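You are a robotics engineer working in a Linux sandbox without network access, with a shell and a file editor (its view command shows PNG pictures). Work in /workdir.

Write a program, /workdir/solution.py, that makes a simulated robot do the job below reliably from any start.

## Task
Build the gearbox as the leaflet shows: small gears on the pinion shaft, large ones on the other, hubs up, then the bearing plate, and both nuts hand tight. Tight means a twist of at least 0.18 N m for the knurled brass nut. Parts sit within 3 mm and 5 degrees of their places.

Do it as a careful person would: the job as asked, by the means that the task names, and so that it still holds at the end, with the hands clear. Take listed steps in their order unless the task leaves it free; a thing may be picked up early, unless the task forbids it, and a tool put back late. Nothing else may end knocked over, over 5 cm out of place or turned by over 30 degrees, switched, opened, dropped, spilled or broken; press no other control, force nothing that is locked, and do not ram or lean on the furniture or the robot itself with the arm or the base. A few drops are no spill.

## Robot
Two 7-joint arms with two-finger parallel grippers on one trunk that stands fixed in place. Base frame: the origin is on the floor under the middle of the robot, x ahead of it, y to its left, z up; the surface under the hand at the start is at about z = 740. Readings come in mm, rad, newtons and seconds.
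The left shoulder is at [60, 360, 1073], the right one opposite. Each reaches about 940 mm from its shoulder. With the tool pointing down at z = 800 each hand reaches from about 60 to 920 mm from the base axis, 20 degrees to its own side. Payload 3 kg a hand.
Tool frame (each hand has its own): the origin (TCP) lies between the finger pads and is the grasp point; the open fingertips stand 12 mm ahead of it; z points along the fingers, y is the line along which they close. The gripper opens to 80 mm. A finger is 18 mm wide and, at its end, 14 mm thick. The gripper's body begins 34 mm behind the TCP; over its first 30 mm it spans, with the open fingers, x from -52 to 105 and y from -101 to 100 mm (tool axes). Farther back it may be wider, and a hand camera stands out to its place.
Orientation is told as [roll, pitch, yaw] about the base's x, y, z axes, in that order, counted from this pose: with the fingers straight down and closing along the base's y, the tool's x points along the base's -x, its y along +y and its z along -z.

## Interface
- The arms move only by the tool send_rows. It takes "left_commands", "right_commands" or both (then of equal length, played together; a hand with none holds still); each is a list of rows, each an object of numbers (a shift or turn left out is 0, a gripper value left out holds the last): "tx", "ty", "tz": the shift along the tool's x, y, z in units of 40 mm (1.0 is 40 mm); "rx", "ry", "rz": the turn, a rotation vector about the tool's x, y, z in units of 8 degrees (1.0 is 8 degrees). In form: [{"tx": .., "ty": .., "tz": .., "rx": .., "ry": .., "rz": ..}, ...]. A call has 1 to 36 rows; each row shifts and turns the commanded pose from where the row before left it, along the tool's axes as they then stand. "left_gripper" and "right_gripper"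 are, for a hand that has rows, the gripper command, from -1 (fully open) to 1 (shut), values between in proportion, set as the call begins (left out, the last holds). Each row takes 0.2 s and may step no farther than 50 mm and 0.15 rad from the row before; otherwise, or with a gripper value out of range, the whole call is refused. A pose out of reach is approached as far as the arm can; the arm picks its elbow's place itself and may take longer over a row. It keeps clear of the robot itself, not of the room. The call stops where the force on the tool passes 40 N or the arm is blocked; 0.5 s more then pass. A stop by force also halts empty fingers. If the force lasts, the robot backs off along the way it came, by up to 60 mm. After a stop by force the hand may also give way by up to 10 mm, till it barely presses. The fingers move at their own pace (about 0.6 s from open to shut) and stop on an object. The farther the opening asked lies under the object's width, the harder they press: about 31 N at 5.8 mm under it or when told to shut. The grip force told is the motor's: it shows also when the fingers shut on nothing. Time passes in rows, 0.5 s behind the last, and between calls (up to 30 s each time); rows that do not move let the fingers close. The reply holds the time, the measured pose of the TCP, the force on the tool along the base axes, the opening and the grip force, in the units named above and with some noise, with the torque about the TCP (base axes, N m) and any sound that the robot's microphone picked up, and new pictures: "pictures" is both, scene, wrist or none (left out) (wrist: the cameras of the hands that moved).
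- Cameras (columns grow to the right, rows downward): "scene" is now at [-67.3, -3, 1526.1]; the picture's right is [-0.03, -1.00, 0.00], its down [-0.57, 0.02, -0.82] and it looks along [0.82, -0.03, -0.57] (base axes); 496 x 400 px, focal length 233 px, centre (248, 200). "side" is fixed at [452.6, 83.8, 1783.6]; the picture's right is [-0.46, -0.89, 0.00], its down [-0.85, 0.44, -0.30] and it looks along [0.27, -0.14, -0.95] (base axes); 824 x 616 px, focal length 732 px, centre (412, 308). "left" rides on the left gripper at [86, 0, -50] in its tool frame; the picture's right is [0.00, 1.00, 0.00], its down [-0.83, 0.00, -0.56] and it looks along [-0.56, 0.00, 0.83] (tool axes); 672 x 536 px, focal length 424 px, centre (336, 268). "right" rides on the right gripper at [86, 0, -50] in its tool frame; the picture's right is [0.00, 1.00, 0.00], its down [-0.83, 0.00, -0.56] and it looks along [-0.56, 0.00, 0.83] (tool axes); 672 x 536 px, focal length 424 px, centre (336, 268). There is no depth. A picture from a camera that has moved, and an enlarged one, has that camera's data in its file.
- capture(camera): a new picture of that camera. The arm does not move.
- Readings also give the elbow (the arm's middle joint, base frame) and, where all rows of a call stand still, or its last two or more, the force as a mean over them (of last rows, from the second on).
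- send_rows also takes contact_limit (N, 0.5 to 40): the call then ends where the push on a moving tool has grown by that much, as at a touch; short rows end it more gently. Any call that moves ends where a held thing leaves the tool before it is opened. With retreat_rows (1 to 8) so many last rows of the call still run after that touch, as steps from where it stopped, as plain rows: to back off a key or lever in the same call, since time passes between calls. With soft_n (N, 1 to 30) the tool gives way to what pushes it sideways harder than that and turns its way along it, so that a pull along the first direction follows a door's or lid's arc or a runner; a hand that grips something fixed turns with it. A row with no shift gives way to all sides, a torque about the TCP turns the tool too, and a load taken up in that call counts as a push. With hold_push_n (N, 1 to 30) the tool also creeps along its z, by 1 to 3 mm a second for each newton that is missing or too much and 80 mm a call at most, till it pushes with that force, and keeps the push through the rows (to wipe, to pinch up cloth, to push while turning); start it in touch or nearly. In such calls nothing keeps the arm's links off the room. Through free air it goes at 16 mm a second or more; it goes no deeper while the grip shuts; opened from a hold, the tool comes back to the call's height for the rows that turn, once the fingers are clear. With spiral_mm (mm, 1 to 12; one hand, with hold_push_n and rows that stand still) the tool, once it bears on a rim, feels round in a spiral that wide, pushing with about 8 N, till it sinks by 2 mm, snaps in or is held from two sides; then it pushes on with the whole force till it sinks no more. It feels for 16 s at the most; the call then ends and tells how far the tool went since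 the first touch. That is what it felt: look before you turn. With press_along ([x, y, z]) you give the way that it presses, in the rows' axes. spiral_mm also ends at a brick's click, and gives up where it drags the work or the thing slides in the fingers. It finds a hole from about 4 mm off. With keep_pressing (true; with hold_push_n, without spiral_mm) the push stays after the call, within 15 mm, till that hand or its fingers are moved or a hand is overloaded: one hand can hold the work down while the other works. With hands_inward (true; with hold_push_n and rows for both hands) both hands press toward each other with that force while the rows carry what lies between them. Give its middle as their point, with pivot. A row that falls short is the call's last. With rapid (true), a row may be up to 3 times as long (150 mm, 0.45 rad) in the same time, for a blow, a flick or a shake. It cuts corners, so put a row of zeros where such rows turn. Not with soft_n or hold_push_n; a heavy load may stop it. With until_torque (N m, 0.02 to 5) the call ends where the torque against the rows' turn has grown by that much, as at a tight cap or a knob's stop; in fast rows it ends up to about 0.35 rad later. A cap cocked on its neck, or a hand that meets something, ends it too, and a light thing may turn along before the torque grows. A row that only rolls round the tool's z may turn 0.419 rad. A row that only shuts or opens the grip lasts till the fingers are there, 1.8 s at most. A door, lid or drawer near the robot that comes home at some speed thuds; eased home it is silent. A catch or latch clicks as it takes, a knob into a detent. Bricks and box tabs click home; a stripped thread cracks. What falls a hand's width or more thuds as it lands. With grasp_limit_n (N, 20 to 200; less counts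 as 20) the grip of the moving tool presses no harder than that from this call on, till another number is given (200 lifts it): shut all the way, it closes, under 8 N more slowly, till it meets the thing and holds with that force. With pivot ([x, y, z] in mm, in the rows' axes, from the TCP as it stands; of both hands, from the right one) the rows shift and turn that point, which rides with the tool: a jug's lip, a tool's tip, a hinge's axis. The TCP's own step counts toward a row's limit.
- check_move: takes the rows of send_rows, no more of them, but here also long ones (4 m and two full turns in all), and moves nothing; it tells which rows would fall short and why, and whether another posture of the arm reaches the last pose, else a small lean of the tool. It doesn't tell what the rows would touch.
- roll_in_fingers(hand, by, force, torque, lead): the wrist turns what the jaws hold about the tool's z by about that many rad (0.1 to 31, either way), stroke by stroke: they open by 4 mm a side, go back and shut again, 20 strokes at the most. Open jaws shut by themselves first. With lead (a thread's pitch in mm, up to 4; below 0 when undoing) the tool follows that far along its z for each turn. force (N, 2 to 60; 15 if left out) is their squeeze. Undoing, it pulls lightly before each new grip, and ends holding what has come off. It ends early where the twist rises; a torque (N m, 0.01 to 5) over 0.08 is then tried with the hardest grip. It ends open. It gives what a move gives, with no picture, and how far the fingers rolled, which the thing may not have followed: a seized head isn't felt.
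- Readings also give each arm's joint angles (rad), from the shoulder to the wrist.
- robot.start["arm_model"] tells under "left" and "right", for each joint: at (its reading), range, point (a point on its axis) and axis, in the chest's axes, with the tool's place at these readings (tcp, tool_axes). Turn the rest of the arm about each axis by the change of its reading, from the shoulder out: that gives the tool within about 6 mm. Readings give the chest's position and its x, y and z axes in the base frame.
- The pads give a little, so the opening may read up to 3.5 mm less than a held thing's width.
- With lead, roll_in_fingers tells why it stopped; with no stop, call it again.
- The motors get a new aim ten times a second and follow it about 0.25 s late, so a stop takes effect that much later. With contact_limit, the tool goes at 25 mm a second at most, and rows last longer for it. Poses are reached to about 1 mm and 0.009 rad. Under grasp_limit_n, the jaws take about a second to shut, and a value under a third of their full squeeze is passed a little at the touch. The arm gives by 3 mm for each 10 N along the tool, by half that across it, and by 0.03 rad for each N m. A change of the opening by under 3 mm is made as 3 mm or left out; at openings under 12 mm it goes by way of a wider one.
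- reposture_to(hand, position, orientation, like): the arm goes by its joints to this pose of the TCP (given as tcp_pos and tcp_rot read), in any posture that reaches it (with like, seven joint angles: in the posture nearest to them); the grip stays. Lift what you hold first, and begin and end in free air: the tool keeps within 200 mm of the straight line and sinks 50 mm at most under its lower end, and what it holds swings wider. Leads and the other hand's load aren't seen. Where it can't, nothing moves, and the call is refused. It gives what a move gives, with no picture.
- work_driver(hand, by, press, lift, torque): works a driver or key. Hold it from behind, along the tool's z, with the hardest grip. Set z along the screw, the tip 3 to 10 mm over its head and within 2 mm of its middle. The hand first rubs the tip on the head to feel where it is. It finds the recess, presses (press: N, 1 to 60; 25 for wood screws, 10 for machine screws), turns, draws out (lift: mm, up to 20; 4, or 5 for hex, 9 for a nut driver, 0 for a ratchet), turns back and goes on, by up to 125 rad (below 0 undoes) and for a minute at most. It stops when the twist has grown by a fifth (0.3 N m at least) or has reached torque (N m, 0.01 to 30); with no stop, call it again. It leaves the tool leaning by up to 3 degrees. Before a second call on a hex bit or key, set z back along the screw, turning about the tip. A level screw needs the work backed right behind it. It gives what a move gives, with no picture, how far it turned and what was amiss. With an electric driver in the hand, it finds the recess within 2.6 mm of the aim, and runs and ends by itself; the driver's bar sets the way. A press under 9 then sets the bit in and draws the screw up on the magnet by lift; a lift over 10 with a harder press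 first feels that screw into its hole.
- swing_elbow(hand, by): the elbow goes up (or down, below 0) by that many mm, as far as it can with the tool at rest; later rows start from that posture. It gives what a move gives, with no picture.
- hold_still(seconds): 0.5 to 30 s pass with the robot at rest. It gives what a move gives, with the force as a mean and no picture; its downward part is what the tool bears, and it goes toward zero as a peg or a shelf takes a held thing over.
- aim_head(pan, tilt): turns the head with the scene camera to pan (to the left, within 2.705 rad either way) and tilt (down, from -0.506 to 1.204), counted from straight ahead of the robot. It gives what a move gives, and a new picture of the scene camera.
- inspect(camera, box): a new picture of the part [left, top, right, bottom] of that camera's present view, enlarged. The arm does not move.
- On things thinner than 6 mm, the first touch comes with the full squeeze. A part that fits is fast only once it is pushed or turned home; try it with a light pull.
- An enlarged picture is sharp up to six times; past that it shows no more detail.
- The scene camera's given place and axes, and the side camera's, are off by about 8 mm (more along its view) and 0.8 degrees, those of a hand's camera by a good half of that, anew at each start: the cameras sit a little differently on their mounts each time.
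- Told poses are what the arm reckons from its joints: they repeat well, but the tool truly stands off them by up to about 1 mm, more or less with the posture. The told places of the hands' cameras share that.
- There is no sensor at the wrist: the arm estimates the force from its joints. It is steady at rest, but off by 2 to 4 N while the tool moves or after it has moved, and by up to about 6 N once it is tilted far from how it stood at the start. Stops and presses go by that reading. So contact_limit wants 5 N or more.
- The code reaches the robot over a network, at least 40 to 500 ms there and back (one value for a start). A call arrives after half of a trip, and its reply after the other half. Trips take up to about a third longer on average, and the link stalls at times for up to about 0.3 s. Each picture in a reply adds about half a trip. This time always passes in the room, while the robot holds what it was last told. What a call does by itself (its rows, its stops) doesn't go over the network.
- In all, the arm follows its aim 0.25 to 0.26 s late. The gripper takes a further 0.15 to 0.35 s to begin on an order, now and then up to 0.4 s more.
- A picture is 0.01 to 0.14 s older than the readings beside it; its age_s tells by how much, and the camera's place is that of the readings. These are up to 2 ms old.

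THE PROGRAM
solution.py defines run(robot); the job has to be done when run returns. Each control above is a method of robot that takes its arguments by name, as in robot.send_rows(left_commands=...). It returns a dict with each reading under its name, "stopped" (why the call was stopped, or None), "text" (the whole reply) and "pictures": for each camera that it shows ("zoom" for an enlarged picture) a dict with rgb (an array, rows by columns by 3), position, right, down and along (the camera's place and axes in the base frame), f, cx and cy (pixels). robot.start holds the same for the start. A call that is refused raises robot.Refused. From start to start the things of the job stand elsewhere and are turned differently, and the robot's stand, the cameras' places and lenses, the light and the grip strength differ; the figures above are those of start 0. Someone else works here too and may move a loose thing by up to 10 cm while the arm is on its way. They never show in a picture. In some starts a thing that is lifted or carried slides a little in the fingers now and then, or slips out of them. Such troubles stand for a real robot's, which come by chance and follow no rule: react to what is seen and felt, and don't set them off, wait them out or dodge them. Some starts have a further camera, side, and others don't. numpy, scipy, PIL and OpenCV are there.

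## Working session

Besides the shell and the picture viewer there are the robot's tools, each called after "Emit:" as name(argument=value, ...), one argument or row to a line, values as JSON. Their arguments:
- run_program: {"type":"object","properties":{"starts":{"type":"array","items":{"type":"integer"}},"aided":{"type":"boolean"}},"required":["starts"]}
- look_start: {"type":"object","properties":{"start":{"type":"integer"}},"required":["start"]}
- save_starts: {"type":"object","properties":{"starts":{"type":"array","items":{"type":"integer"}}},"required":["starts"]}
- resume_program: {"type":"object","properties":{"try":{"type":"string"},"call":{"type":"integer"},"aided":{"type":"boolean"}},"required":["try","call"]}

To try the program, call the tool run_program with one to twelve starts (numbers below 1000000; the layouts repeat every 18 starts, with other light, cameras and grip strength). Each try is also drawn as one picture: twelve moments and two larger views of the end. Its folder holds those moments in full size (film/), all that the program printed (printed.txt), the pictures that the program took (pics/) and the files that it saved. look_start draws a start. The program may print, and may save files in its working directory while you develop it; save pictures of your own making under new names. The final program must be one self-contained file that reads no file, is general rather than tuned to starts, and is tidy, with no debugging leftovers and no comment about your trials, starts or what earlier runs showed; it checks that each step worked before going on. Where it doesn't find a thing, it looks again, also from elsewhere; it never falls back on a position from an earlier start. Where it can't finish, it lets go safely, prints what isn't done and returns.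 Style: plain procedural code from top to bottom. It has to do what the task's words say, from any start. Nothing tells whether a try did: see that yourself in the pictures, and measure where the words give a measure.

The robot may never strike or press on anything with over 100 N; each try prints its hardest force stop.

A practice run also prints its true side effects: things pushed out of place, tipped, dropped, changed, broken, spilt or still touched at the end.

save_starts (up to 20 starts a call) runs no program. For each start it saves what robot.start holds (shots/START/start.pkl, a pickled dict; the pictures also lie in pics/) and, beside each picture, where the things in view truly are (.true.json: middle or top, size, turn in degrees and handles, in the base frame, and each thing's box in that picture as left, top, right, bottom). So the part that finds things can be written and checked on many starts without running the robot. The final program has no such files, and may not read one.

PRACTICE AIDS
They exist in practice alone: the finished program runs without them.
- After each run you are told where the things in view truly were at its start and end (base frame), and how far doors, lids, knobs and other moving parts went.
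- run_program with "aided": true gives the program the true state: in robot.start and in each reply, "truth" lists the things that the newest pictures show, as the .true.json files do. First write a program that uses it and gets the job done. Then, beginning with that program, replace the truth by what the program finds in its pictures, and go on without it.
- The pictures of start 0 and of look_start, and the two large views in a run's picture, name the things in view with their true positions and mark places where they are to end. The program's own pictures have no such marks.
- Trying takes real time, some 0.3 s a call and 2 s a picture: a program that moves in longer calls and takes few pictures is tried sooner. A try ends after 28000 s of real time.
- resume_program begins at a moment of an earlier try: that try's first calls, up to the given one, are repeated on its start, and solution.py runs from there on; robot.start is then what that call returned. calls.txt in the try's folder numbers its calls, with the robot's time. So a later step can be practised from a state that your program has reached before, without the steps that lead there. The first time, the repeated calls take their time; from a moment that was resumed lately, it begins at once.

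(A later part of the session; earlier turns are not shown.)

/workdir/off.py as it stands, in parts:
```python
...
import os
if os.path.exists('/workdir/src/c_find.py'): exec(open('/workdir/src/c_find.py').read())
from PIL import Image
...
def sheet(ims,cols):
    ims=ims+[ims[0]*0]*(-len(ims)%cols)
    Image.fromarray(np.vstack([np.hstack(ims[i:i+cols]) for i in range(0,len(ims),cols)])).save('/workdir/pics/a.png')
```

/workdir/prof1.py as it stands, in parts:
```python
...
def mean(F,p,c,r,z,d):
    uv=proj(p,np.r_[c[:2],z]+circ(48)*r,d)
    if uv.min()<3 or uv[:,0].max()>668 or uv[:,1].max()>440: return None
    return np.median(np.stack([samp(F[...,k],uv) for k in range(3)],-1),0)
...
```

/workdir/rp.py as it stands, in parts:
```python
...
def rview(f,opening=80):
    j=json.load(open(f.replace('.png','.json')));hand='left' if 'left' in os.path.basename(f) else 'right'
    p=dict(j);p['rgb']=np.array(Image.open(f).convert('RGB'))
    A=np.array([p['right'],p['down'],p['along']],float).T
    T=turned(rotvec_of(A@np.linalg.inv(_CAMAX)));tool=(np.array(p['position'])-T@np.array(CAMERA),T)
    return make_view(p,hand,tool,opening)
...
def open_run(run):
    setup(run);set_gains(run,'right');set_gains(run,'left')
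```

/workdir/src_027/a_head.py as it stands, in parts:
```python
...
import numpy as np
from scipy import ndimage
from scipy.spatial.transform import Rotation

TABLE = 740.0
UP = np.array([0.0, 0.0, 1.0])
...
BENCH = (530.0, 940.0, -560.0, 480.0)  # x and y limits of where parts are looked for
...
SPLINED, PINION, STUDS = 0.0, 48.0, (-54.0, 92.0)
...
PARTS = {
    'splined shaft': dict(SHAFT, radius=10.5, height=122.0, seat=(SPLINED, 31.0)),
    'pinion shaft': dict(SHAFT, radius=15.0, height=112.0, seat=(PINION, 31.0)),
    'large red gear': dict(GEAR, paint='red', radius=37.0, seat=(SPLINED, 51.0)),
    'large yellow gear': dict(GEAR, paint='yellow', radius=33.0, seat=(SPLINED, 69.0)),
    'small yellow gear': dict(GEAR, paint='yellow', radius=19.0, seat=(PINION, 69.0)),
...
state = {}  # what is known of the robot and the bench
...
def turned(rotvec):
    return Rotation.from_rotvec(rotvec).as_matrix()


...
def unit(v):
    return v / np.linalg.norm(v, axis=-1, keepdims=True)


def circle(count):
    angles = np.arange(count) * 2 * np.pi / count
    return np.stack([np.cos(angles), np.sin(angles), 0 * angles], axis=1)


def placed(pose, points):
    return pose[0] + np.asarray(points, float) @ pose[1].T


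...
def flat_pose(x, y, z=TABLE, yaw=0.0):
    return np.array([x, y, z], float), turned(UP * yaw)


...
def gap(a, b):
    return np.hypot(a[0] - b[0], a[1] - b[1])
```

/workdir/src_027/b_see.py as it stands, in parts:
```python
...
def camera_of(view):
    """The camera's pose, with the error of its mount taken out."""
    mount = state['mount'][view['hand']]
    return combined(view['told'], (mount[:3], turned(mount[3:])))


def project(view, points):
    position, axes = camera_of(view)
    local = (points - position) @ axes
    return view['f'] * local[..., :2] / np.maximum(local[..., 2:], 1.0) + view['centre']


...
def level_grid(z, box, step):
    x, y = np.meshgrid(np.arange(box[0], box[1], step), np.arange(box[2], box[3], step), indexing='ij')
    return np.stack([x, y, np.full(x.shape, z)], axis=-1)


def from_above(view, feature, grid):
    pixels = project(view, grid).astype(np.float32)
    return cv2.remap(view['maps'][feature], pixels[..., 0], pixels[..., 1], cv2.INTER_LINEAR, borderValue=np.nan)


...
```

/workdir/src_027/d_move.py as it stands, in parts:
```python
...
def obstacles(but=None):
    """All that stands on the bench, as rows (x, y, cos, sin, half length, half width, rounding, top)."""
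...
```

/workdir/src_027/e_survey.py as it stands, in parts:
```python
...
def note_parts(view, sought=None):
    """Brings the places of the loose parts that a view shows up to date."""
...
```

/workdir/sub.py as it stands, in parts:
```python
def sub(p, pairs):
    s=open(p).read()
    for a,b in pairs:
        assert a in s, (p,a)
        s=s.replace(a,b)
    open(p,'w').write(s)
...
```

View /workdir/pics/a.png

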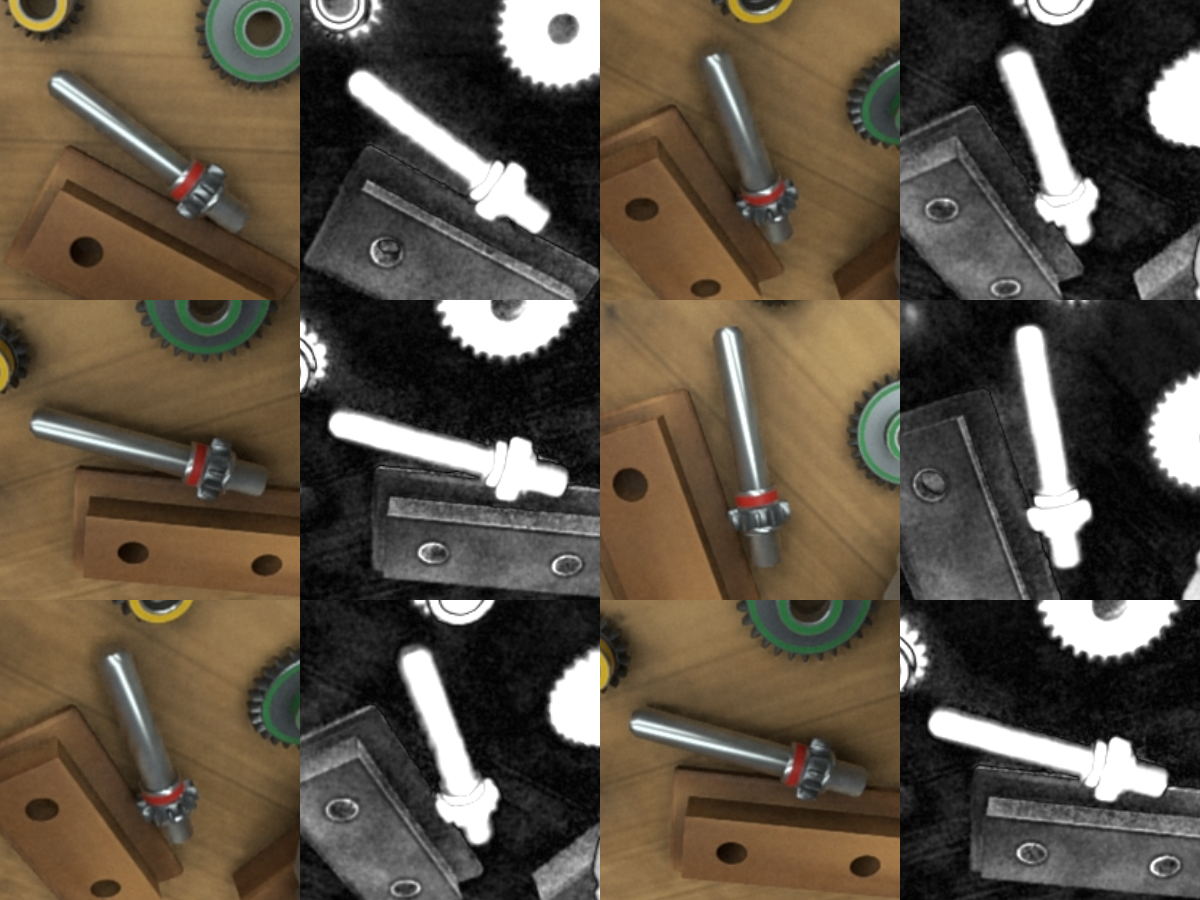

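```bash
cd /workdir && python - <<'EOF'
from sub import *
sub('src/a_head.py',[("from scipy import ndimage\n","from scipy import ndimage, optimize\n")])
s=open('src/c_find.py').read().rstrip('\n')+'''


# ---------------------------------------------------------------- finding a part that has fallen over

def rims_of(part):
    """For each cylinder that goes to make up a gear, nut or shaft, points on its two rims."""
    if part['kind'] == 'gear':
        cylinders = [(part['radius'] - 1, 0, 9), (12, 0, 18)]
    elif part['kind'] == 'nut':
        cylinders = [(12.5, 4, 14), (9, 0, 14)]
    else:
        cylinders = [(7.5, 0, part['height']), *part['collars']]
    return np.array([np.vstack([circle(20) * radius + z * UP for z in ends]) for radius, *ends in cylinders])


def silhouette(view, bodies):
    """Where convex bodies, each given by points on it, lie in the view's picture."""
    mask = np.zeros(view['rgb'].shape[:2], np.uint8)
    for outline in project(view, bodies):
        cv2.fillConvexPoly(mask, cv2.convexHull((outline * 8).astype(np.int32)), 1, shift=3)
    return mask


def mark_strange(view):
    """Adds a map that is above zero where the view shows something unknown, and below zero on bare wood."""
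    ring, bodies = circle(16), []
    for x, y, cos, sin, length, width, rounding, top in obstacles():
        edge = placed(flat_pose(x, y, TABLE, np.arctan2(sin, cos)), ring * rounding + np.sign(ring) * (length, width, 0))
        bodies.append(np.vstack([edge, edge + (top - TABLE) * UP]))
    unknown = 1 - silhouette(view, np.array(bodies))
    view['maps']['strange'] = (np.nan_to_num(view['maps']['not_wood'] - 0.7).clip(-0.3) / 0.3 * unknown).astype(np.float32)


def spot_strangers(view):
    """The middles of the unknown things that a view shows on the bench, the nearest first."""
    mark_strange(view)
    grid, eye = level_grid(TABLE + 10, BENCH, 2.0), camera_of(view)[0]
    steep = unit(eye - grid)[..., 2] > 0.5
    blobs, count = ndimage.label(ndimage.binary_opening((from_above(view, 'strange', grid) > 0) & steep, np.ones((5, 5))))
    spots = [grid[blobs == blob].mean(axis=0) for blob in range(1, count + 1) if 50 < (blobs == blob).sum() < 3000]
    return sorted(spots, key=lambda spot: gap(spot, view['tool'][0]))


def slanted_pose(part, x, y, z, slant, yaw):
    """The pose of a part whose middle is at x, y, z and whose bore leans by slant towards yaw."""
    axes = turned(UP * yaw) @ turned((0, slant, 0))
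    return (x, y, z) - axes[:, 2] * part['height'] / 2, axes


def fit_silhouette(views, part, spot):
    """The place, slant and yaw at which the part best covers the unknown thing in the views, or None."""
    rims = rims_of(part)
    for view in views:
        mark_strange(view)

    def misfit(values):
        bodies = placed(slanted_pose(part, *values), rims)
        covered = sum(view['maps']['strange'][silhouette(view, bodies) > 0].sum() for view in views)
        return 300 * max(TABLE - 1 - bodies[..., 2].min(), 0) - covered

    place = [(spot[0] - 30, spot[0] + 30), (spot[1] - 30, spot[1] + 30), (TABLE + 6, TABLE + 45)]
    slants = (1.1, 2.0) if part['kind'] == 'shaft' else (0, np.pi)
    rough = optimize.differential_evolution(misfit, place + [slants, (-4, 4)], popsize=10, maxiter=40, seed=0, polish=False).x
    steps = np.vstack([np.zeros(5), np.diag((3, 3, 3, 0.1, 0.1))])
    best = min((optimize.minimize(misfit, start, method='Nelder-Mead', options=dict(initial_simplex=start + steps, maxfev=300))
                for start in (rough, np.array([*rough[:3], np.pi - rough[3], rough[4] + np.pi]))), key=lambda found: found.fun)
    inside, around = [], []
    for view in views:
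        mask = silhouette(view, placed(slanted_pose(part, *best.x), rims))
        inside += list(view['maps']['strange'][mask > 0])
        around += list(view['maps']['strange'][cv2.dilate(mask, np.ones((15, 15), np.uint8)) > mask])
    log('  silhouette', best.x, np.mean(inside), np.mean(around))
    return best.x if np.mean(inside) > 0.4 and np.mean(around) < -0.3 else None
'''
open('src/c_find.py','w').write(s)
sub('src/a_head.py',[("radius=10.5, height=122.0, seat=(SPLINED, 31.0)),","radius=10.5, height=122.0, seat=(SPLINED, 31.0), collars=[(10.5, 17, 20)]),"),
("radius=15.0, height=112.0, seat=(PINION, 31.0)),","radius=15.0, height=112.0, seat=(PINION, 31.0), collars=[(14, 20, 29), (10, 17, 38)]),")])
EOF
cat > t25.py <<'EOF'
exec(open('/workdir/rp.py').read())
exec(open('/workdir/src/d_move.py').read())
log=print
run='runs/031_start112';open_run(run)
state.update(poses={},leaflet=[],touches=[],held={},fitted=[],block=flat_pose(853,-263,740,np.radians(-117)))
exec(open('/workdir/src/e_survey.py').read())
vs=[rview(run+f'/pics/{n}_right.png') for n in ('088','090','093')]
for v in vs: note_parts(v)
print(state['poses'].keys())
for v in vs: print(spot_strangers(v))
t=time.time();part=PARTS['pinion shaft']
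x=fit_silhouette(vs,part,spot_strangers(vs[0])[0]);print(time.time()-t)
ims=[]
for v in vs:
    m=silhouette(v,placed(slanted_pose(part,*x),rims_of(part)))
    im=v['rgb'].copy();im[(cv2.dilate(m,np.ones((3,3),np.uint8))>m)]=(255,0,255)
    c=project(v,x[:3]).astype(int)
    st=np.dstack([(v['maps']['strange']*120+128).astype(np.uint8)]*3)
    ims+=[cv2.resize(a[c[1]-100:c[1]+100,c[0]-100:c[0]+100],(400,400)) for a in (im,st)]
sheet(ims[0::2]+ims[1::2],3)
EOF
python t25.py
```

```text
dict_keys(['small yellow gear', 'large green gear', 'large blue gear'])
[array([ 793.27751196, -261.01913876,  750.        ]), array([ 631.32307692, -243.93846154,  750.        ]), array([625.91256831, -76.09836066, 750.        ])]
[array([ 796.0794702 , -256.21192053,  750.        ]), array([ 621.29120879, -258.95604396,  750.        ])]
[array([ 787.83013699, -269.03561644,  750.        ])]
  silhouette [ 791.08097077 -264.89898999  752.71098365    1.59911942   -2.22316325] 0.5624093 -0.70851856
1.406799554824829
```

View /workdir/pics/a.png

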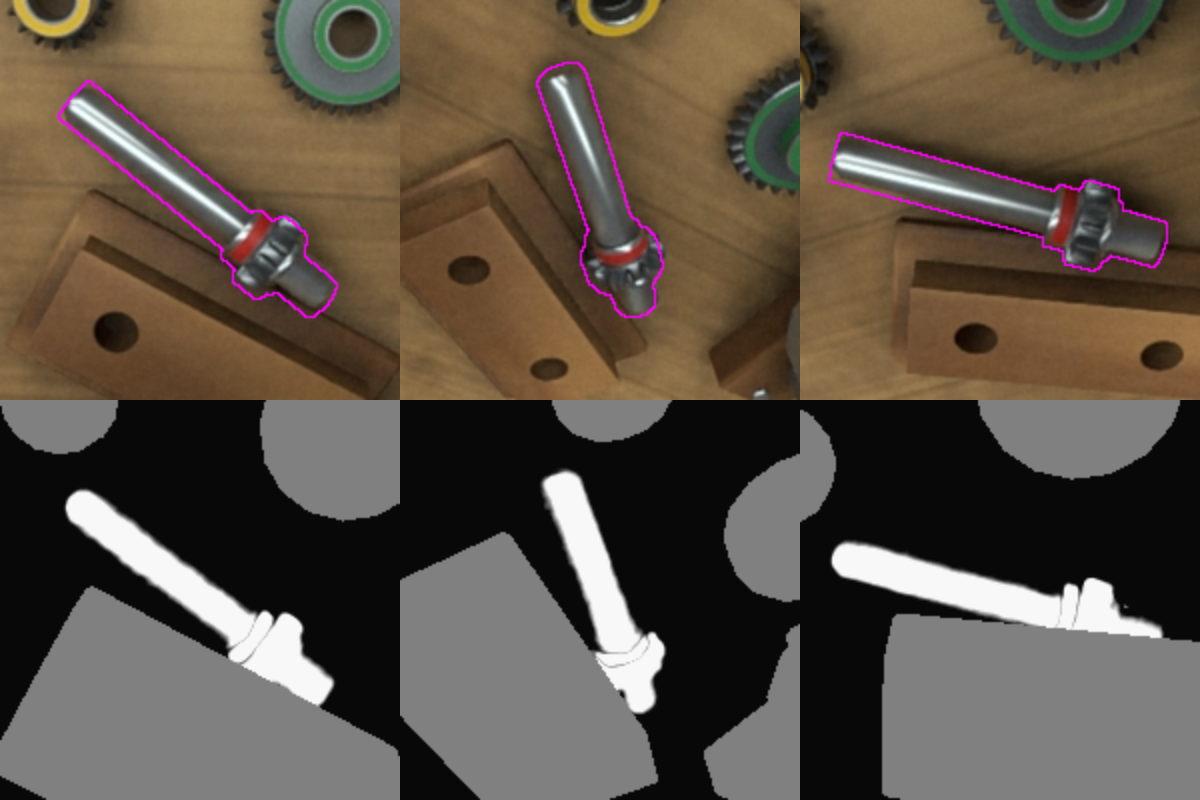

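```bash
cd /workdir && wc -l src/*.py && cat src/a_head.py src/b_see.py
```

```text
  101 src/a_head.py
  217 src/b_see.py
  257 src/c_find.py
  246 src/d_move.py
  134 src/e_survey.py
  346 src/f_hold.py
  185 src/g_fit.py
   48 src/z_debug.py
 1534 total
"""Builds the gearbox of the leaflet: shafts, gears, bearing plate, nuts.

All lengths are in mm, in the robot's base frame. A pose is a pair (position, axes). A part's own
origin is the middle of its underside, with z along its bore; the plate's and the housing's origin
lies on the splined shaft's axis, with x towards the pinion shaft.
"""
import itertools

import cv2
import numpy as np
from scipy import ndimage, optimize
from scipy.spatial.transform import Rotation

TABLE = 740.0
UP = np.array([0.0, 0.0, 1.0])
DOWN_AXES = np.diag([-1.0, 1.0, -1.0])
CAMERA = (86.0, 0.0, -50.0)  # a hand's camera, in tool axes
SIDE = {'left': 1.0, 'right': -1.0}
BENCH = (530.0, 940.0, -560.0, 480.0)  # x and y limits of where parts are looked for

# Places along the housing, and the heights of its features above the table.
SPLINED, PINION, STUDS = 0.0, 48.0, (-54.0, 92.0)
BEARING_TOP, POST_TOP, STUD_TOP = 48.0, 124.0, 150.0
IN_BLOCK, BLOCK_PITCH = TABLE + 8.0, 70.0  # the height of the shafts' feet in their block, and their spacing
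THREAD_PITCH = 1.25

# grip: the width where a part is held. tips: how high over its underside the fingertips then are.
SHAFT = dict(kind='shaft', grip=15.0)
GEAR = dict(kind='gear', height=18.0, grip=24.5, tips=11.0)
PLATE = dict(kind='plate', radius=19.0, height=12.0, grip=21.5, tips=3.5)
NUT = dict(kind='nut', radius=13.0, height=14.0, grip=25.0, tips=3.0)
HOUSING = dict(kind='housing')

# The parts in the leaflet's order. seat: place along the housing and height of the underside.
PARTS = {
    'splined shaft': dict(SHAFT, radius=10.5, height=122.0, seat=(SPLINED, 31.0), collars=[(10.5, 17, 20)]),
    'pinion shaft': dict(SHAFT, radius=15.0, height=112.0, seat=(PINION, 31.0), collars=[(14, 20, 29), (10, 17, 38)]),
    'large red gear': dict(GEAR, paint='red', radius=37.0, seat=(SPLINED, 51.0)),
    'large yellow gear': dict(GEAR, paint='yellow', radius=33.0, seat=(SPLINED, 69.0)),
    'small yellow gear': dict(GEAR, paint='yellow', radius=19.0, seat=(PINION, 69.0)),
    'large green gear': dict(GEAR, paint='green', radius=30.0, seat=(SPLINED, 87.0)),
    'small green gear': dict(GEAR, paint='green', radius=22.0, seat=(PINION, 87.0)),
    'large blue gear': dict(GEAR, paint='blue', radius=28.0, seat=(SPLINED, 105.0)),
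    'small blue gear': dict(GEAR, paint='blue', radius=24.0, seat=(PINION, 105.0)),
    'bearing plate': dict(PLATE, seat=(SPLINED, POST_TOP)),
    'first nut': dict(NUT, seat=(STUDS[0], 134.0)),
    'second nut': dict(NUT, seat=(STUDS[1], 134.0)),
}

state = {}  # what is known of the robot and the bench


def upturned(part):
    """The shape of a gear or nut that lies on its head. blur: by how much its edges may stray."""
    if part['kind'] == 'gear':
        return dict(part, kind='upturned gear', grip=2 * part['radius'] - 1, tips=6.0, blur=0.5)
    return dict(part, kind='upturned nut', blur=0.6)


# ---------------------------------------------------------------- geometry

def turned(rotvec):
    return Rotation.from_rotvec(rotvec).as_matrix()


def rotvec_of(axes):
    return Rotation.from_matrix(axes).as_rotvec()


def unit(v):
    return v / np.linalg.norm(v, axis=-1, keepdims=True)


def circle(count):
    angles = np.arange(count) * 2 * np.pi / count
    return np.stack([np.cos(angles), np.sin(angles), 0 * angles], axis=1)


def placed(pose, points):
    return pose[0] + np.asarray(points, float) @ pose[1].T


def combined(outer, inner):
    return placed(outer, inner[0]), outer[1] @ inner[1]


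def inverted(pose):
    return -pose[0] @ pose[1], pose[1].T


def flat_pose(x, y, z=TABLE, yaw=0.0):
    return np.array([x, y, z], float), turned(UP * yaw)


def yaw_of(pose):
    return np.arctan2(pose[1][1, 0], pose[1][0, 0])


def gap(a, b):
    return np.hypot(a[0] - b[0], a[1] - b[1])


# ---------------------------------------------------------------- pictures

def camera_of(view):
    """The camera's pose, with the error of its mount taken out."""
    mount = state['mount'][view['hand']]
    return combined(view['told'], (mount[:3], turned(mount[3:])))


def project(view, points):
    position, axes = camera_of(view)
    local = (points - position) @ axes
    return view['f'] * local[..., :2] / np.maximum(local[..., 2:], 1.0) + view['centre']


def make_view(picture, hand, tool, opening):
    axes = turned(rotvec_of(np.array([picture['right'], picture['down'], picture['along']], float).T))
    view = dict(hand=hand, tool=tool, opening=opening, rgb=picture['rgb'], f=picture['f'],
                told=(np.array(picture['position'], float), axes),
                centre=np.array([picture['cx'], picture['cy']]) - 0.5)
    develop(view)
    return view


def develop(view):
    """Adds maps of brightness and colour to a view. They are NaN where the fingers are."""
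    smooth = cv2.GaussianBlur(view['rgb'].astype(np.float32), (0, 0), 0.7)
    log = np.log(smooth * state['gains'][view['hand']] + 12).astype(np.float32)
    hidden = np.zeros(log.shape[:2], np.uint8)
    half = view['opening'] / 2
    for side in (-1, 1):
        corners = [(x, side * (half + y), z) for x in (-10.5, 10.5)
                   for y, z in ((-0.5, 13), (15, 13), (-0.5, -12), (18, -6), (34, -36), (12, -36))]
        outline = project(view, placed(view['tool'], corners)).round().astype(np.int32)
        cv2.fillConvexPoly(hidden, cv2.convexHull(outline), 1)
    log[hidden > 0] = np.nan
    redness = log[..., 0] - log[..., 1]
    warmth = (log[..., 0] + log[..., 1]) / 2 - log[..., 2]
    view['maps'] = dict(
        light=log.mean(axis=2),
        red=np.maximum(redness - 0.55 * abs(warmth), 0),
        green=np.maximum(-redness - 0.55 * abs(warmth), 0),
        yellow=np.maximum(warmth - 1.9 * abs(redness), 0),
        blue=np.maximum(-warmth, 0),
        grey=np.clip(1 - np.hypot(redness, warmth) / 0.5, 0, 1),
        not_wood=np.minimum(np.hypot(redness - 0.24, warmth - 0.46) / 0.35, 1))


def sample(view, feature, points):
    pixels = project(view, points)
    return ndimage.map_coordinates(view['maps'][feature], [pixels[..., 1], pixels[..., 0]], order=1, cval=np.nan)


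def level_grid(z, box, step):
    x, y = np.meshgrid(np.arange(box[0], box[1], step), np.arange(box[2], box[3], step), indexing='ij')
    return np.stack([x, y, np.full(x.shape, z)], axis=-1)


def from_above(view, feature, grid):
    pixels = project(view, grid).astype(np.float32)
    return cv2.remap(view['maps'][feature], pixels[..., 0], pixels[..., 1], cv2.INTER_LINEAR, borderValue=np.nan)


def ring_contrast(image, step, inner, outer, margin):
    """At every cell, by how much a ring around it stands out from what borders on the ring."""
    half = int((outer + margin) / step) + 1
    radius = np.hypot(*np.mgrid[-half:half + 1, -half:half + 1]) * step
    ring = (radius >= inner) & (radius <= outer)
    border = (radius >= inner - margin) & (radius <= outer + margin) & ~ring
    seen = np.isfinite(image).astype(np.float32)
    means = []
    for mask in (ring, border):
        kernel = (mask / mask.sum()).astype(np.float32)
        share = cv2.filter2D(seen, -1, kernel, borderType=cv2.BORDER_CONSTANT)
        total = cv2.filter2D(np.nan_to_num(image), -1, kernel, borderType=cv2.BORDER_CONSTANT)
        means.append(np.where(share > 0.6, total / np.maximum(share, 0.6), np.nan))
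    return np.nan_to_num(means[0] - means[1])


def peaks(score, grid, least, count):
    tops = np.argwhere((score == ndimage.maximum_filter(score, 11)) & (score > least))
    tops = sorted(map(tuple, tops), key=lambda cell: -score[cell])
    return [grid[cell] for cell in tops[:count]]


def mean_seen(values):
    seen = np.isfinite(values)
    return values[seen].mean() if seen.mean() > 0.4 else np.nan


# ---------------------------------------------------------------- fitting a part's edges

EDGE_STEP = 0.125
_REACH = np.arange(-3, 3.01, EDGE_STEP)
_RISE = _REACH * np.exp(-_REACH ** 2 / 0.6)
_RIDGE = (1 - _REACH ** 2 / 1.7) * np.exp(-_REACH ** 2 / 3.4)
_RIDGE -= _RIDGE.mean()
PROFILES = {name: 2 * k / abs(k).sum() for name, k in
            dict(rise=_RISE, fall=-_RISE, ridge=_RIDGE, trough=-_RIDGE).items()}


def rings_of(part):
    """The circles that show on a part: (feature, profile, least contrast, x of middle, radius, height)."""
    if part['kind'] == 'housing':
        return [('light', 'trough', 0.12, x, 12.86, BEARING_TOP) for x in (SPLINED, PINION)]
    if part['kind'] == 'plate':
        return ([('light', 'trough', 0.12, x, 12.5, 12.0) for x in (SPLINED, PINION)]
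                + [('light', 'rise', 0.12, x, 4.4, 9.7) for x in STUDS])
    if part['kind'] == 'nut':
        return [('light', 'rise', 0.15, 0.0, 4.1, 13.4), ('yellow', 'fall', 0.08, 0.0, 12.4, 13.7)]
    if part['kind'] == 'upturned nut':
        return [('light', 'rise', 0.15, 0.0, 4.4, 13.6)] + [('yellow', 'fall', 0.08, 0.0, 12.5, z) for z in (0.5, 9.7)]
    if part['kind'] == 'upturned gear':
        return [(('light', 'grey'), 'either', 0.15, 0.0, radius, 18.0) for radius in (8.2, part['radius'] - 4.7)]
    rings = [(part['paint'], 'rise', 0.04, 0.0, 9.15, 18.0), (part['paint'], 'fall', 0.04, 0.0, 11.9, 18.0)]
    if part['radius'] > 23:
        rings.append((part['paint'], 'ridge', 0.04, 0.0, part['radius'] - 7, 9.0))
    return rings


def outline_sides(towards_eye):
    """The directions from an upright shaft's axis to the two lines of its outline."""
    level = towards_eye * (1, 1, 0)
    along = 7.5 / np.linalg.norm(level, axis=-1, keepdims=True).clip(10)
    return [along * unit(level) + side * np.sqrt(1 - along ** 2) * np.cross(UP, unit(level)) for side in (-1, 1)]


def marks_of(part, eye):
    """Edge points that show from eye, in the part's frame: (feature, profile, least, points, normals, tangents)."""
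    if part['kind'] == 'shaft':
        heights = np.linspace(38, part['height'] - 9, 30)[:, None] * UP
        return [(('light', 'grey'), 'either', 0.05, heights + 7.5 * side, np.tile(side, (30, 1)), np.tile(UP, (30, 1)))
                for side in outline_sides(eye)]
    marks = []
    for feature, profile, least, x, radius, height in rings_of(part):
        normals = circle(int(24 + 1.5 * radius))
        points = normals * radius + (x, 0, height)
        shows = np.ones(len(points), bool)
        if part['kind'] in ('nut', 'upturned nut') and profile == 'fall':
            shows = (((eye - points) * normals).sum(axis=1) < 0) == (height > 1)
        if height < 10 and part['kind'] in ('gear', 'upturned nut'):  # the hub or collar hides some of the ring
            for level in (part['height'] - 4, part['height']):
                passing = points + (eye - points) * (level - height) / (eye[2] - height)
                shows &= np.hypot(passing[:, 0], passing[:, 1]) > (14.5 if part['kind'] == 'gear' else 9.5)
        marks.append((feature, profile, least, points[shows], normals[shows], np.cross(UP, normals[shows])))
    return marks


def profile_response(lines, profile):
    return np.lib.stride_tricks.sliding_window_view(lines, len(_REACH), axis=1) @ PROFILES[profile]


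def seen_edges(view, part, pose, span):
    """Looks across each expected edge point for the real edge.

    Gives the points, the normals of the planes through the camera and the real edges, and the points'
    distances from those planes (NaN where no edge shows).
    """
    eye = camera_of(view)[0]
    offsets = np.arange(-span - 3, span + 3.01, EDGE_STEP)
    rim = len(_REACH) // 2
    found = []
    for feature, profile, least, points, normals, tangents in marks_of(part, placed(inverted(pose), eye)):
        points, normals, tangents = placed(pose, points), normals @ pose[1].T, tangents @ pose[1].T
        lines = points[:, None] + normals[:, None] * offsets[:, None]
        if profile == 'either':
            response = sum(abs(profile_response(sample(view, f, lines), 'rise')) for f in feature)
        else:
            response = profile_response(sample(view, feature, lines), profile)
        in_view = np.isfinite(response[:, response.shape[1] // 2])
        response = np.nan_to_num(response)
        real = points + normals * offsets[rim + response.argmax(axis=1), None]
        planes = unit(np.cross(real - eye, tangents))
        misses = np.where(response.max(axis=1) > least, ((points - real) * planes).sum(axis=1), np.nan)
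        found.append((points[in_view], planes[in_view], misses[in_view]))
    return [np.concatenate(column) for column in zip(*found)]


def robust_step(slopes, misses, freedom, drift, scale):
    """The change that brings the misses to zero, heedless of outliers; freedom bounds drift + change."""
    use = np.isfinite(misses)
    slopes, misses = slopes[use], misses[use]
    prior = np.diag(1 / np.asarray(freedom, float) ** 2)
    change = np.zeros(len(freedom))
    for _ in range(8):
        weights = 1 / (1 + ((misses + slopes @ change) / scale) ** 2) / 0.4 ** 2
        change = -np.linalg.solve(slopes.T @ (slopes * weights[:, None]) + prior,
                                  slopes.T @ (weights * misses) + prior @ drift)
    return change


def fit(views, part, pose, freedom, frame=None, spans=(3.0, 1.5, 1.0)):
    """Moves a pose onto the edges in the views. freedom: likely shifts and turns, in frame (origin, axes).

    Gives the pose and the share of the edge points in view that agree with it.
    """
    origin, axes = frame or (pose[0], np.eye(3))
    drift, agree = np.zeros(6), 0.0
    for span in spans:
        points, planes, misses = map(np.concatenate, zip(*[seen_edges(view, part, pose, span) for view in views]))
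        if np.isfinite(misses).sum() < 12:
            return pose, 0.0
        slopes = np.hstack([planes @ axes, np.cross(points - origin, planes) @ axes])
        change = robust_step(slopes, misses, freedom, drift, span / 4)
        drift += change
        turn = turned(axes @ change[3:])
        pose = origin + turn @ (pose[0] - origin) + axes @ change[:3], turn @ pose[1]
        origin = origin + axes @ change[:3]
        pixel = np.linalg.norm(pose[0] - camera_of(views[0])[0]) / views[0]['f']
        agree = (abs(np.nan_to_num(misses + slopes @ change, nan=9.0)) < part.get('blur', 0.15) + pixel / 2).mean()
    return pose, agree


def on_level(part):
    """The freedom of a part that lies flat at a known height."""
    return 10, 10, 1e-3, 1e-5, 1e-5, 0.2 if part['kind'] in ('plate', 'housing') else 1e-5
```

```bash
cd /workdir && cat src/c_find.py
```

```text
# ---------------------------------------------------------------- finding things on the bench

def ring_mean(view, feature, pose, radius, height, x=0.0):
    return mean_seen(sample(view, feature, placed(pose, circle(36) * radius + (x, 0, height))))


def gear_likeness(view, part, pose):
    """How well the gear's size and painted ring suit what lies at the pose."""
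    radius, paint = part['radius'], part['paint']
    size = ring_mean(view, 'not_wood', pose, radius - 4.5, 7) - ring_mean(view, 'not_wood', pose, radius + 3.5, 3)
    if radius < 23:
        return size
    beside = ring_mean(view, paint, pose, radius - 3.5, 8)
    ring = (ring_mean(view, paint, pose, radius - 7, 9) - beside) / max(ring_mean(view, paint, pose, 10.5, 18), 0.1)
    return size + 0.5 * min(ring, 1.0) - 0.15


def spot_gears(view, box, paint):
    grid = level_grid(TABLE + 18, box, 1.0)
    contrast = ring_contrast(np.minimum(from_above(view, paint, grid), 0.4), 1.0, 9.1, 12.0, 2.5)
    found = []
    for spot in peaks(contrast, grid, 0.04, 5):
        pose = flat_pose(spot[0], spot[1])
        likeness, name = max((np.nan_to_num(gear_likeness(view, part, pose)), name)
                             for name, part in PARTS.items() if part.get('paint') == paint)
        if likeness > 0.3 and not ring_mean(view, paint, pose, 6.0, 18) > 0.6 * ring_mean(view, paint, pose, 10.5, 18):
            pose, agree = fit([view], PARTS[name], pose, on_level(PARTS[name]))
            if agree > 0.55:
                found.append((name, PARTS[name], pose, agree))
    return found


def radial_range(view, pose, ways, radii, height):
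    """By how much the brightness typically varies across a ring-shaped face, along the given ways out."""
    values = sample(view, 'light', placed(pose, ways[:, None] * radii[:, None] + height * UP))
    return np.median(np.nan_to_num(np.ptp(values, axis=1)))


def fit_nut(view, pose):
    """Fits a nut that lies either way up. Gives its shape, its pose and the agreement."""
    upright, over = (fit([view], part, pose, on_level(part)) for part in (NUT, upturned(NUT)))
    near_side = circle(36)[circle(36) @ unit(placed(inverted(pose), camera_of(view)[0]) * (1, 1, 0)) > 0.5]
    collar = radial_range(view, over[0], near_side, np.linspace(7, 11, 9), NUT['height']) > 0.33
    return (upturned(NUT), *over) if collar and over[1] > upright[1] + 0.1 else (NUT, *upright)


def spot_nuts(view, box):
    grid = level_grid(TABLE + 14, box, 1.0)
    brass = ring_contrast(np.minimum(from_above(view, 'yellow', grid), 0.4), 1.0, 5.0, 12.0, 4.0)
    hole = -ring_contrast(from_above(view, 'light', grid), 1.0, 0.0, 3.5, 5.0)
    found = []
    for spot in peaks(brass.clip(0) * hole.clip(0), grid, 0.02, 5):
        part, pose, agree = fit_nut(view, flat_pose(spot[0], spot[1]))
        radii = (7, 10) if part is NUT else (6, 8)
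        face = sample(view, 'yellow', placed(pose, np.vstack([circle(24) * radius + 14 * UP for radius in radii])))
        if agree > 0.5 and mean_seen(face) > 0.12 and (face < 0.3 * mean_seen(face)).mean() < 0.1:
            found.append(('nut', part, pose, agree))
    return found


def spot_upturned_gear(view, box, name):
    """A gear on its head shows no paint, only a plain grey disc within its teeth."""
    part = upturned(PARTS[name])
    grid = level_grid(TABLE + 16, box, 1.0)
    contrast = ring_contrast(from_above(view, 'not_wood', grid), 1.0, 0.0, part['radius'], 6.0)
    found = []
    for spot in peaks(contrast, grid, 0.25, 8):
        pose, agree = fit([view], part, flat_pose(spot[0], spot[1]), on_level(part), spans=(4.0, 2.0, 1.0))
        plain = (radial_range(view, pose, circle(36), np.linspace(10, part['radius'] - 6.5, 6), 18) < 0.15
                 and ring_mean(view, 'grey', pose, 10.5, 18) > 0.7)
        if plain and agree > 0.65 and clearance(placed(pose, circle(8) * part['radius'] / 2), obstacles()) > -3:
            found.append((name, part, pose, agree))
    return found


def seal_pairs(view, box, z):
    """Poses of two dark seal rings that lie as far apart as the shafts, taken both ways round."""
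    grid = level_grid(z, box, 1.0)
    spots = peaks(-ring_contrast(from_above(view, 'light', grid), 1.0, 11.2, 14.2, 2.5), grid, 0.15, 10)
    return [(a[0], a[1], np.arctan2(b[1] - a[1], b[0] - a[0]))
            for a in spots for b in spots if abs(gap(a, b) - PINION) < 5.5]


def spot_plate(view, box):
    found = []
    for x, y, yaw in seal_pairs(view, box, TABLE + 12):
        pose, agree = fit([view], PLATE, flat_pose(x, y, TABLE, yaw), on_level(PLATE))
        holes = [ring_mean(view, 'light', pose, 7.0, 10, stud) - ring_mean(view, 'light', pose, 2.5, 10, stud)
                 for stud in STUDS]
        if agree > 0.6 and mean_seen(np.array(holes)) > 0.25:
            found.append(('bearing plate', PLATE, pose, agree))
    return found


def spot_loose_parts(view, sought=None):
    """The gears, nuts and plate that lie flat on the bench where the view is steep and whole enough to trust.

    Gives (name, shape, pose) for each, the surest first. The sought gear is also looked for on its head.
    """
    eye = camera_of(view)[0]
    reach = 1.35 * (eye[2] - TABLE)
    box = (max(BENCH[0] - 30, eye[0] - reach - 60), min(BENCH[1], eye[0] + reach + 60),
           max(BENCH[2], eye[1] - reach - 60), min(BENCH[3], eye[1] + reach + 60))
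    if box[1] - box[0] < 60 or box[3] - box[2] < 60:
        return []
    found = spot_nuts(view, box) + spot_plate(view, box)
    for paint in ('red', 'yellow', 'green', 'blue'):
        found += spot_gears(view, box, paint)
    if sought is not None and PARTS[sought]['kind'] == 'gear' and all(name != sought for name, *_ in found):
        found += [(name, part, pose, 0.0) for name, part, pose, _ in spot_upturned_gear(view, box, sought)]
    sure = []
    for name, part, pose, _ in sorted(found, key=lambda spotted: -spotted[3]):
        whole = np.isfinite(sample(view, 'light', placed(pose, circle(16) * 13 + part['height'] * UP))).all()
        if whole and gap(pose[0], eye) < reach and all(gap(pose[0], other[0]) > 20 for _, _, other in sure):
            sure.append((name, part, pose))
    return sure


def spot_housing(view):
    """The housing is where two seal rings stand in line with the wide dark ring of the big bearing."""
    best, least = None, 0.35
    for x, y, yaw in seal_pairs(view, BENCH, TABLE + BEARING_TOP):
        pose = flat_pose(x, y, TABLE, yaw)
        for shift in level_grid(0.0, (-16, 17, -8, 9), 4.0).reshape(-1, 3):
            moved = placed(pose, shift), pose[1]
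            dark = ring_mean(view, 'light', moved, 28, 43, 168) - ring_mean(view, 'light', moved, 19, 43, 168)
            if dark > least and ring_mean(view, 'grey', moved, 45, 20, 168) > 0.5:
                best, least = pose, dark
    return best


def shaft_likeness(views, spots):
    """For each spot, how plainly the outline of an upright shaft shows over it in all views."""
    heights = np.linspace(TABLE + 48, TABLE + 108, 9)[:, None, None] * UP
    scores = []
    for view in views:
        edges = []
        for side in outline_sides(camera_of(view)[0] - spots):
            inside, outside = (spots * (1, 1, 0) + heights + side * radius for radius in (6.3, 8.7))
            step = sum(abs(sample(view, f, inside) - sample(view, f, outside)) for f in ('light', 'grey'))
            edges.append(np.minimum(step, 0.3))
        scores.append(np.nan_to_num(np.minimum(*edges), nan=0.03).mean(axis=0))
    return np.sqrt(scores).mean(axis=0) ** 2


def standing_shaft(views, part, spots):
    """The pose of a shaft that stands on one of the spots, from views on two sides, or None."""
    likeness = shaft_likeness(views, spots)
    pose, agree = fit(views, part, flat_pose(*spots[likeness.argmax()]), on_level(part), spans=(1.2, 1.0))
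    return pose if likeness.max() > 0.09 and agree > 0.35 else None


def spots_around(middle, least, most, step=0.6):
    spots = level_grid(middle[2], (middle[0] - most, middle[0] + most, middle[1] - most, middle[1] + most), step)
    distance = np.linalg.norm(spots - middle, axis=-1)
    return spots[(distance >= least) & (distance <= most)]


def spot_red_bands(view):
    """Where the pinion shaft may stand in its block, going by small patches of red."""
    grid = level_grid(TABLE + 39, BENCH, 2.0)
    red = ring_contrast(np.minimum(from_above(view, 'red', grid), 0.4), 2.0, 0.0, 9.0, 14.0)
    eye = camera_of(view)[0]
    return [(spot + 8 * unit(spot - eye)) * (1, 1, 0) + IN_BLOCK * UP for spot in peaks(red, grid, 0.06, 12)]


def spot_leaflet(views):
    """Points round the white leaflet's footprint: what is pale in every view that sees it."""
    grid = level_grid(TABLE, (BENCH[0], BENCH[1] + 160, BENCH[2], BENCH[3]), 4.0)
    seen, pale = 0, 0
    for view in views:
        light, grey = (from_above(view, feature, grid) for feature in ('light', 'grey'))
        white = (grey > 0.6) & (light > np.nanmedian(light[grey < 0.2]) + 0.1)
        pale = pale + ndimage.binary_closing(white, np.ones((7, 7))) * np.isfinite(light)
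        seen = seen + np.isfinite(light)
    local = placed(inverted(state['housing']), grid)
    behind = local[..., 1] < np.where(abs(local[..., 0] - 74) < 200, -110, -70)
    sheet = ndimage.binary_opening((pale == seen) & (seen > 0) & behind, np.ones((5, 5)))
    if sheet.sum() < 200:
        return np.zeros((0, 2))
    corners = cv2.convexHull(grid[sheet][:, :2].astype(np.float32))[:, 0]
    return np.vstack([np.linspace(a, b, int(gap(a, b) / 12) + 1, endpoint=False)
                      for a, b in zip(corners, np.roll(corners, 1, axis=0))])


# ---------------------------------------------------------------- finding a part that has fallen over

def rims_of(part):
    """For each cylinder that goes to make up a gear, nut or shaft, points on its two rims."""
    if part['kind'] == 'gear':
        cylinders = [(part['radius'] - 1, 0, 9), (12, 0, 18)]
    elif part['kind'] == 'nut':
        cylinders = [(12.5, 4, 14), (9, 0, 14)]
    else:
        cylinders = [(7.5, 0, part['height']), *part['collars']]
    return np.array([np.vstack([circle(20) * radius + z * UP for z in ends]) for radius, *ends in cylinders])


def silhouette(view, bodies):
    """Where convex bodies, each given by points on it, lie in the view's picture."""
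    mask = np.zeros(view['rgb'].shape[:2], np.uint8)
    for outline in project(view, bodies):
        cv2.fillConvexPoly(mask, cv2.convexHull((outline * 8).astype(np.int32)), 1, shift=3)
    return mask


def mark_strange(view):
    """Adds a map that is above zero where the view shows something unknown, and below zero on bare wood."""
    ring, bodies = circle(16), []
    for x, y, cos, sin, length, width, rounding, top in obstacles():
        edge = placed(flat_pose(x, y, TABLE, np.arctan2(sin, cos)), ring * rounding + np.sign(ring) * (length, width, 0))
        bodies.append(np.vstack([edge, edge + (top - TABLE) * UP]))
    unknown = 1 - silhouette(view, np.array(bodies))
    view['maps']['strange'] = (np.nan_to_num(view['maps']['not_wood'] - 0.7).clip(-0.3) / 0.3 * unknown).astype(np.float32)


def spot_strangers(view):
    """The middles of the unknown things that a view shows on the bench, the nearest first."""
    mark_strange(view)
    grid, eye = level_grid(TABLE + 10, BENCH, 2.0), camera_of(view)[0]
    steep = unit(eye - grid)[..., 2] > 0.5
    blobs, count = ndimage.label(ndimage.binary_opening((from_above(view, 'strange', grid) > 0) & steep, np.ones((5, 5))))
    spots = [grid[blobs == blob].mean(axis=0) for blob in range(1, count + 1) if 50 < (blobs == blob).sum() < 3000]
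    return sorted(spots, key=lambda spot: gap(spot, view['tool'][0]))


def slanted_pose(part, x, y, z, slant, yaw):
    """The pose of a part whose middle is at x, y, z and whose bore leans by slant towards yaw."""
    axes = turned(UP * yaw) @ turned((0, slant, 0))
    return (x, y, z) - axes[:, 2] * part['height'] / 2, axes


def fit_silhouette(views, part, spot):
    """The place, slant and yaw at which the part best covers the unknown thing in the views, or None."""
    rims = rims_of(part)
    for view in views:
        mark_strange(view)

    def misfit(values):
        bodies = placed(slanted_pose(part, *values), rims)
        covered = sum(view['maps']['strange'][silhouette(view, bodies) > 0].sum() for view in views)
        return 300 * max(TABLE - 1 - bodies[..., 2].min(), 0) - covered

    place = [(spot[0] - 30, spot[0] + 30), (spot[1] - 30, spot[1] + 30), (TABLE + 6, TABLE + 45)]
    slants = (1.1, 2.0) if part['kind'] == 'shaft' else (0, np.pi)
    rough = optimize.differential_evolution(misfit, place + [slants, (-4, 4)], popsize=10, maxiter=40, seed=0, polish=False).x
    steps = np.vstack([np.zeros(5), np.diag((3, 3, 3, 0.1, 0.1))])
    best = min((optimize.minimize(misfit, start, method='Nelder-Mead', options=dict(initial_simplex=start + steps, maxfev=300))
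                for start in (rough, np.array([*rough[:3], np.pi - rough[3], rough[4] + np.pi]))), key=lambda found: found.fun)
    inside, around = [], []
    for view in views:
        mask = silhouette(view, placed(slanted_pose(part, *best.x), rims))
        inside += list(view['maps']['strange'][mask > 0])
        around += list(view['maps']['strange'][cv2.dilate(mask, np.ones((15, 15), np.uint8)) > mask])
    log('  silhouette', best.x, np.mean(inside), np.mean(around))
    return best.x if np.mean(inside) > 0.4 and np.mean(around) < -0.3 else None
```

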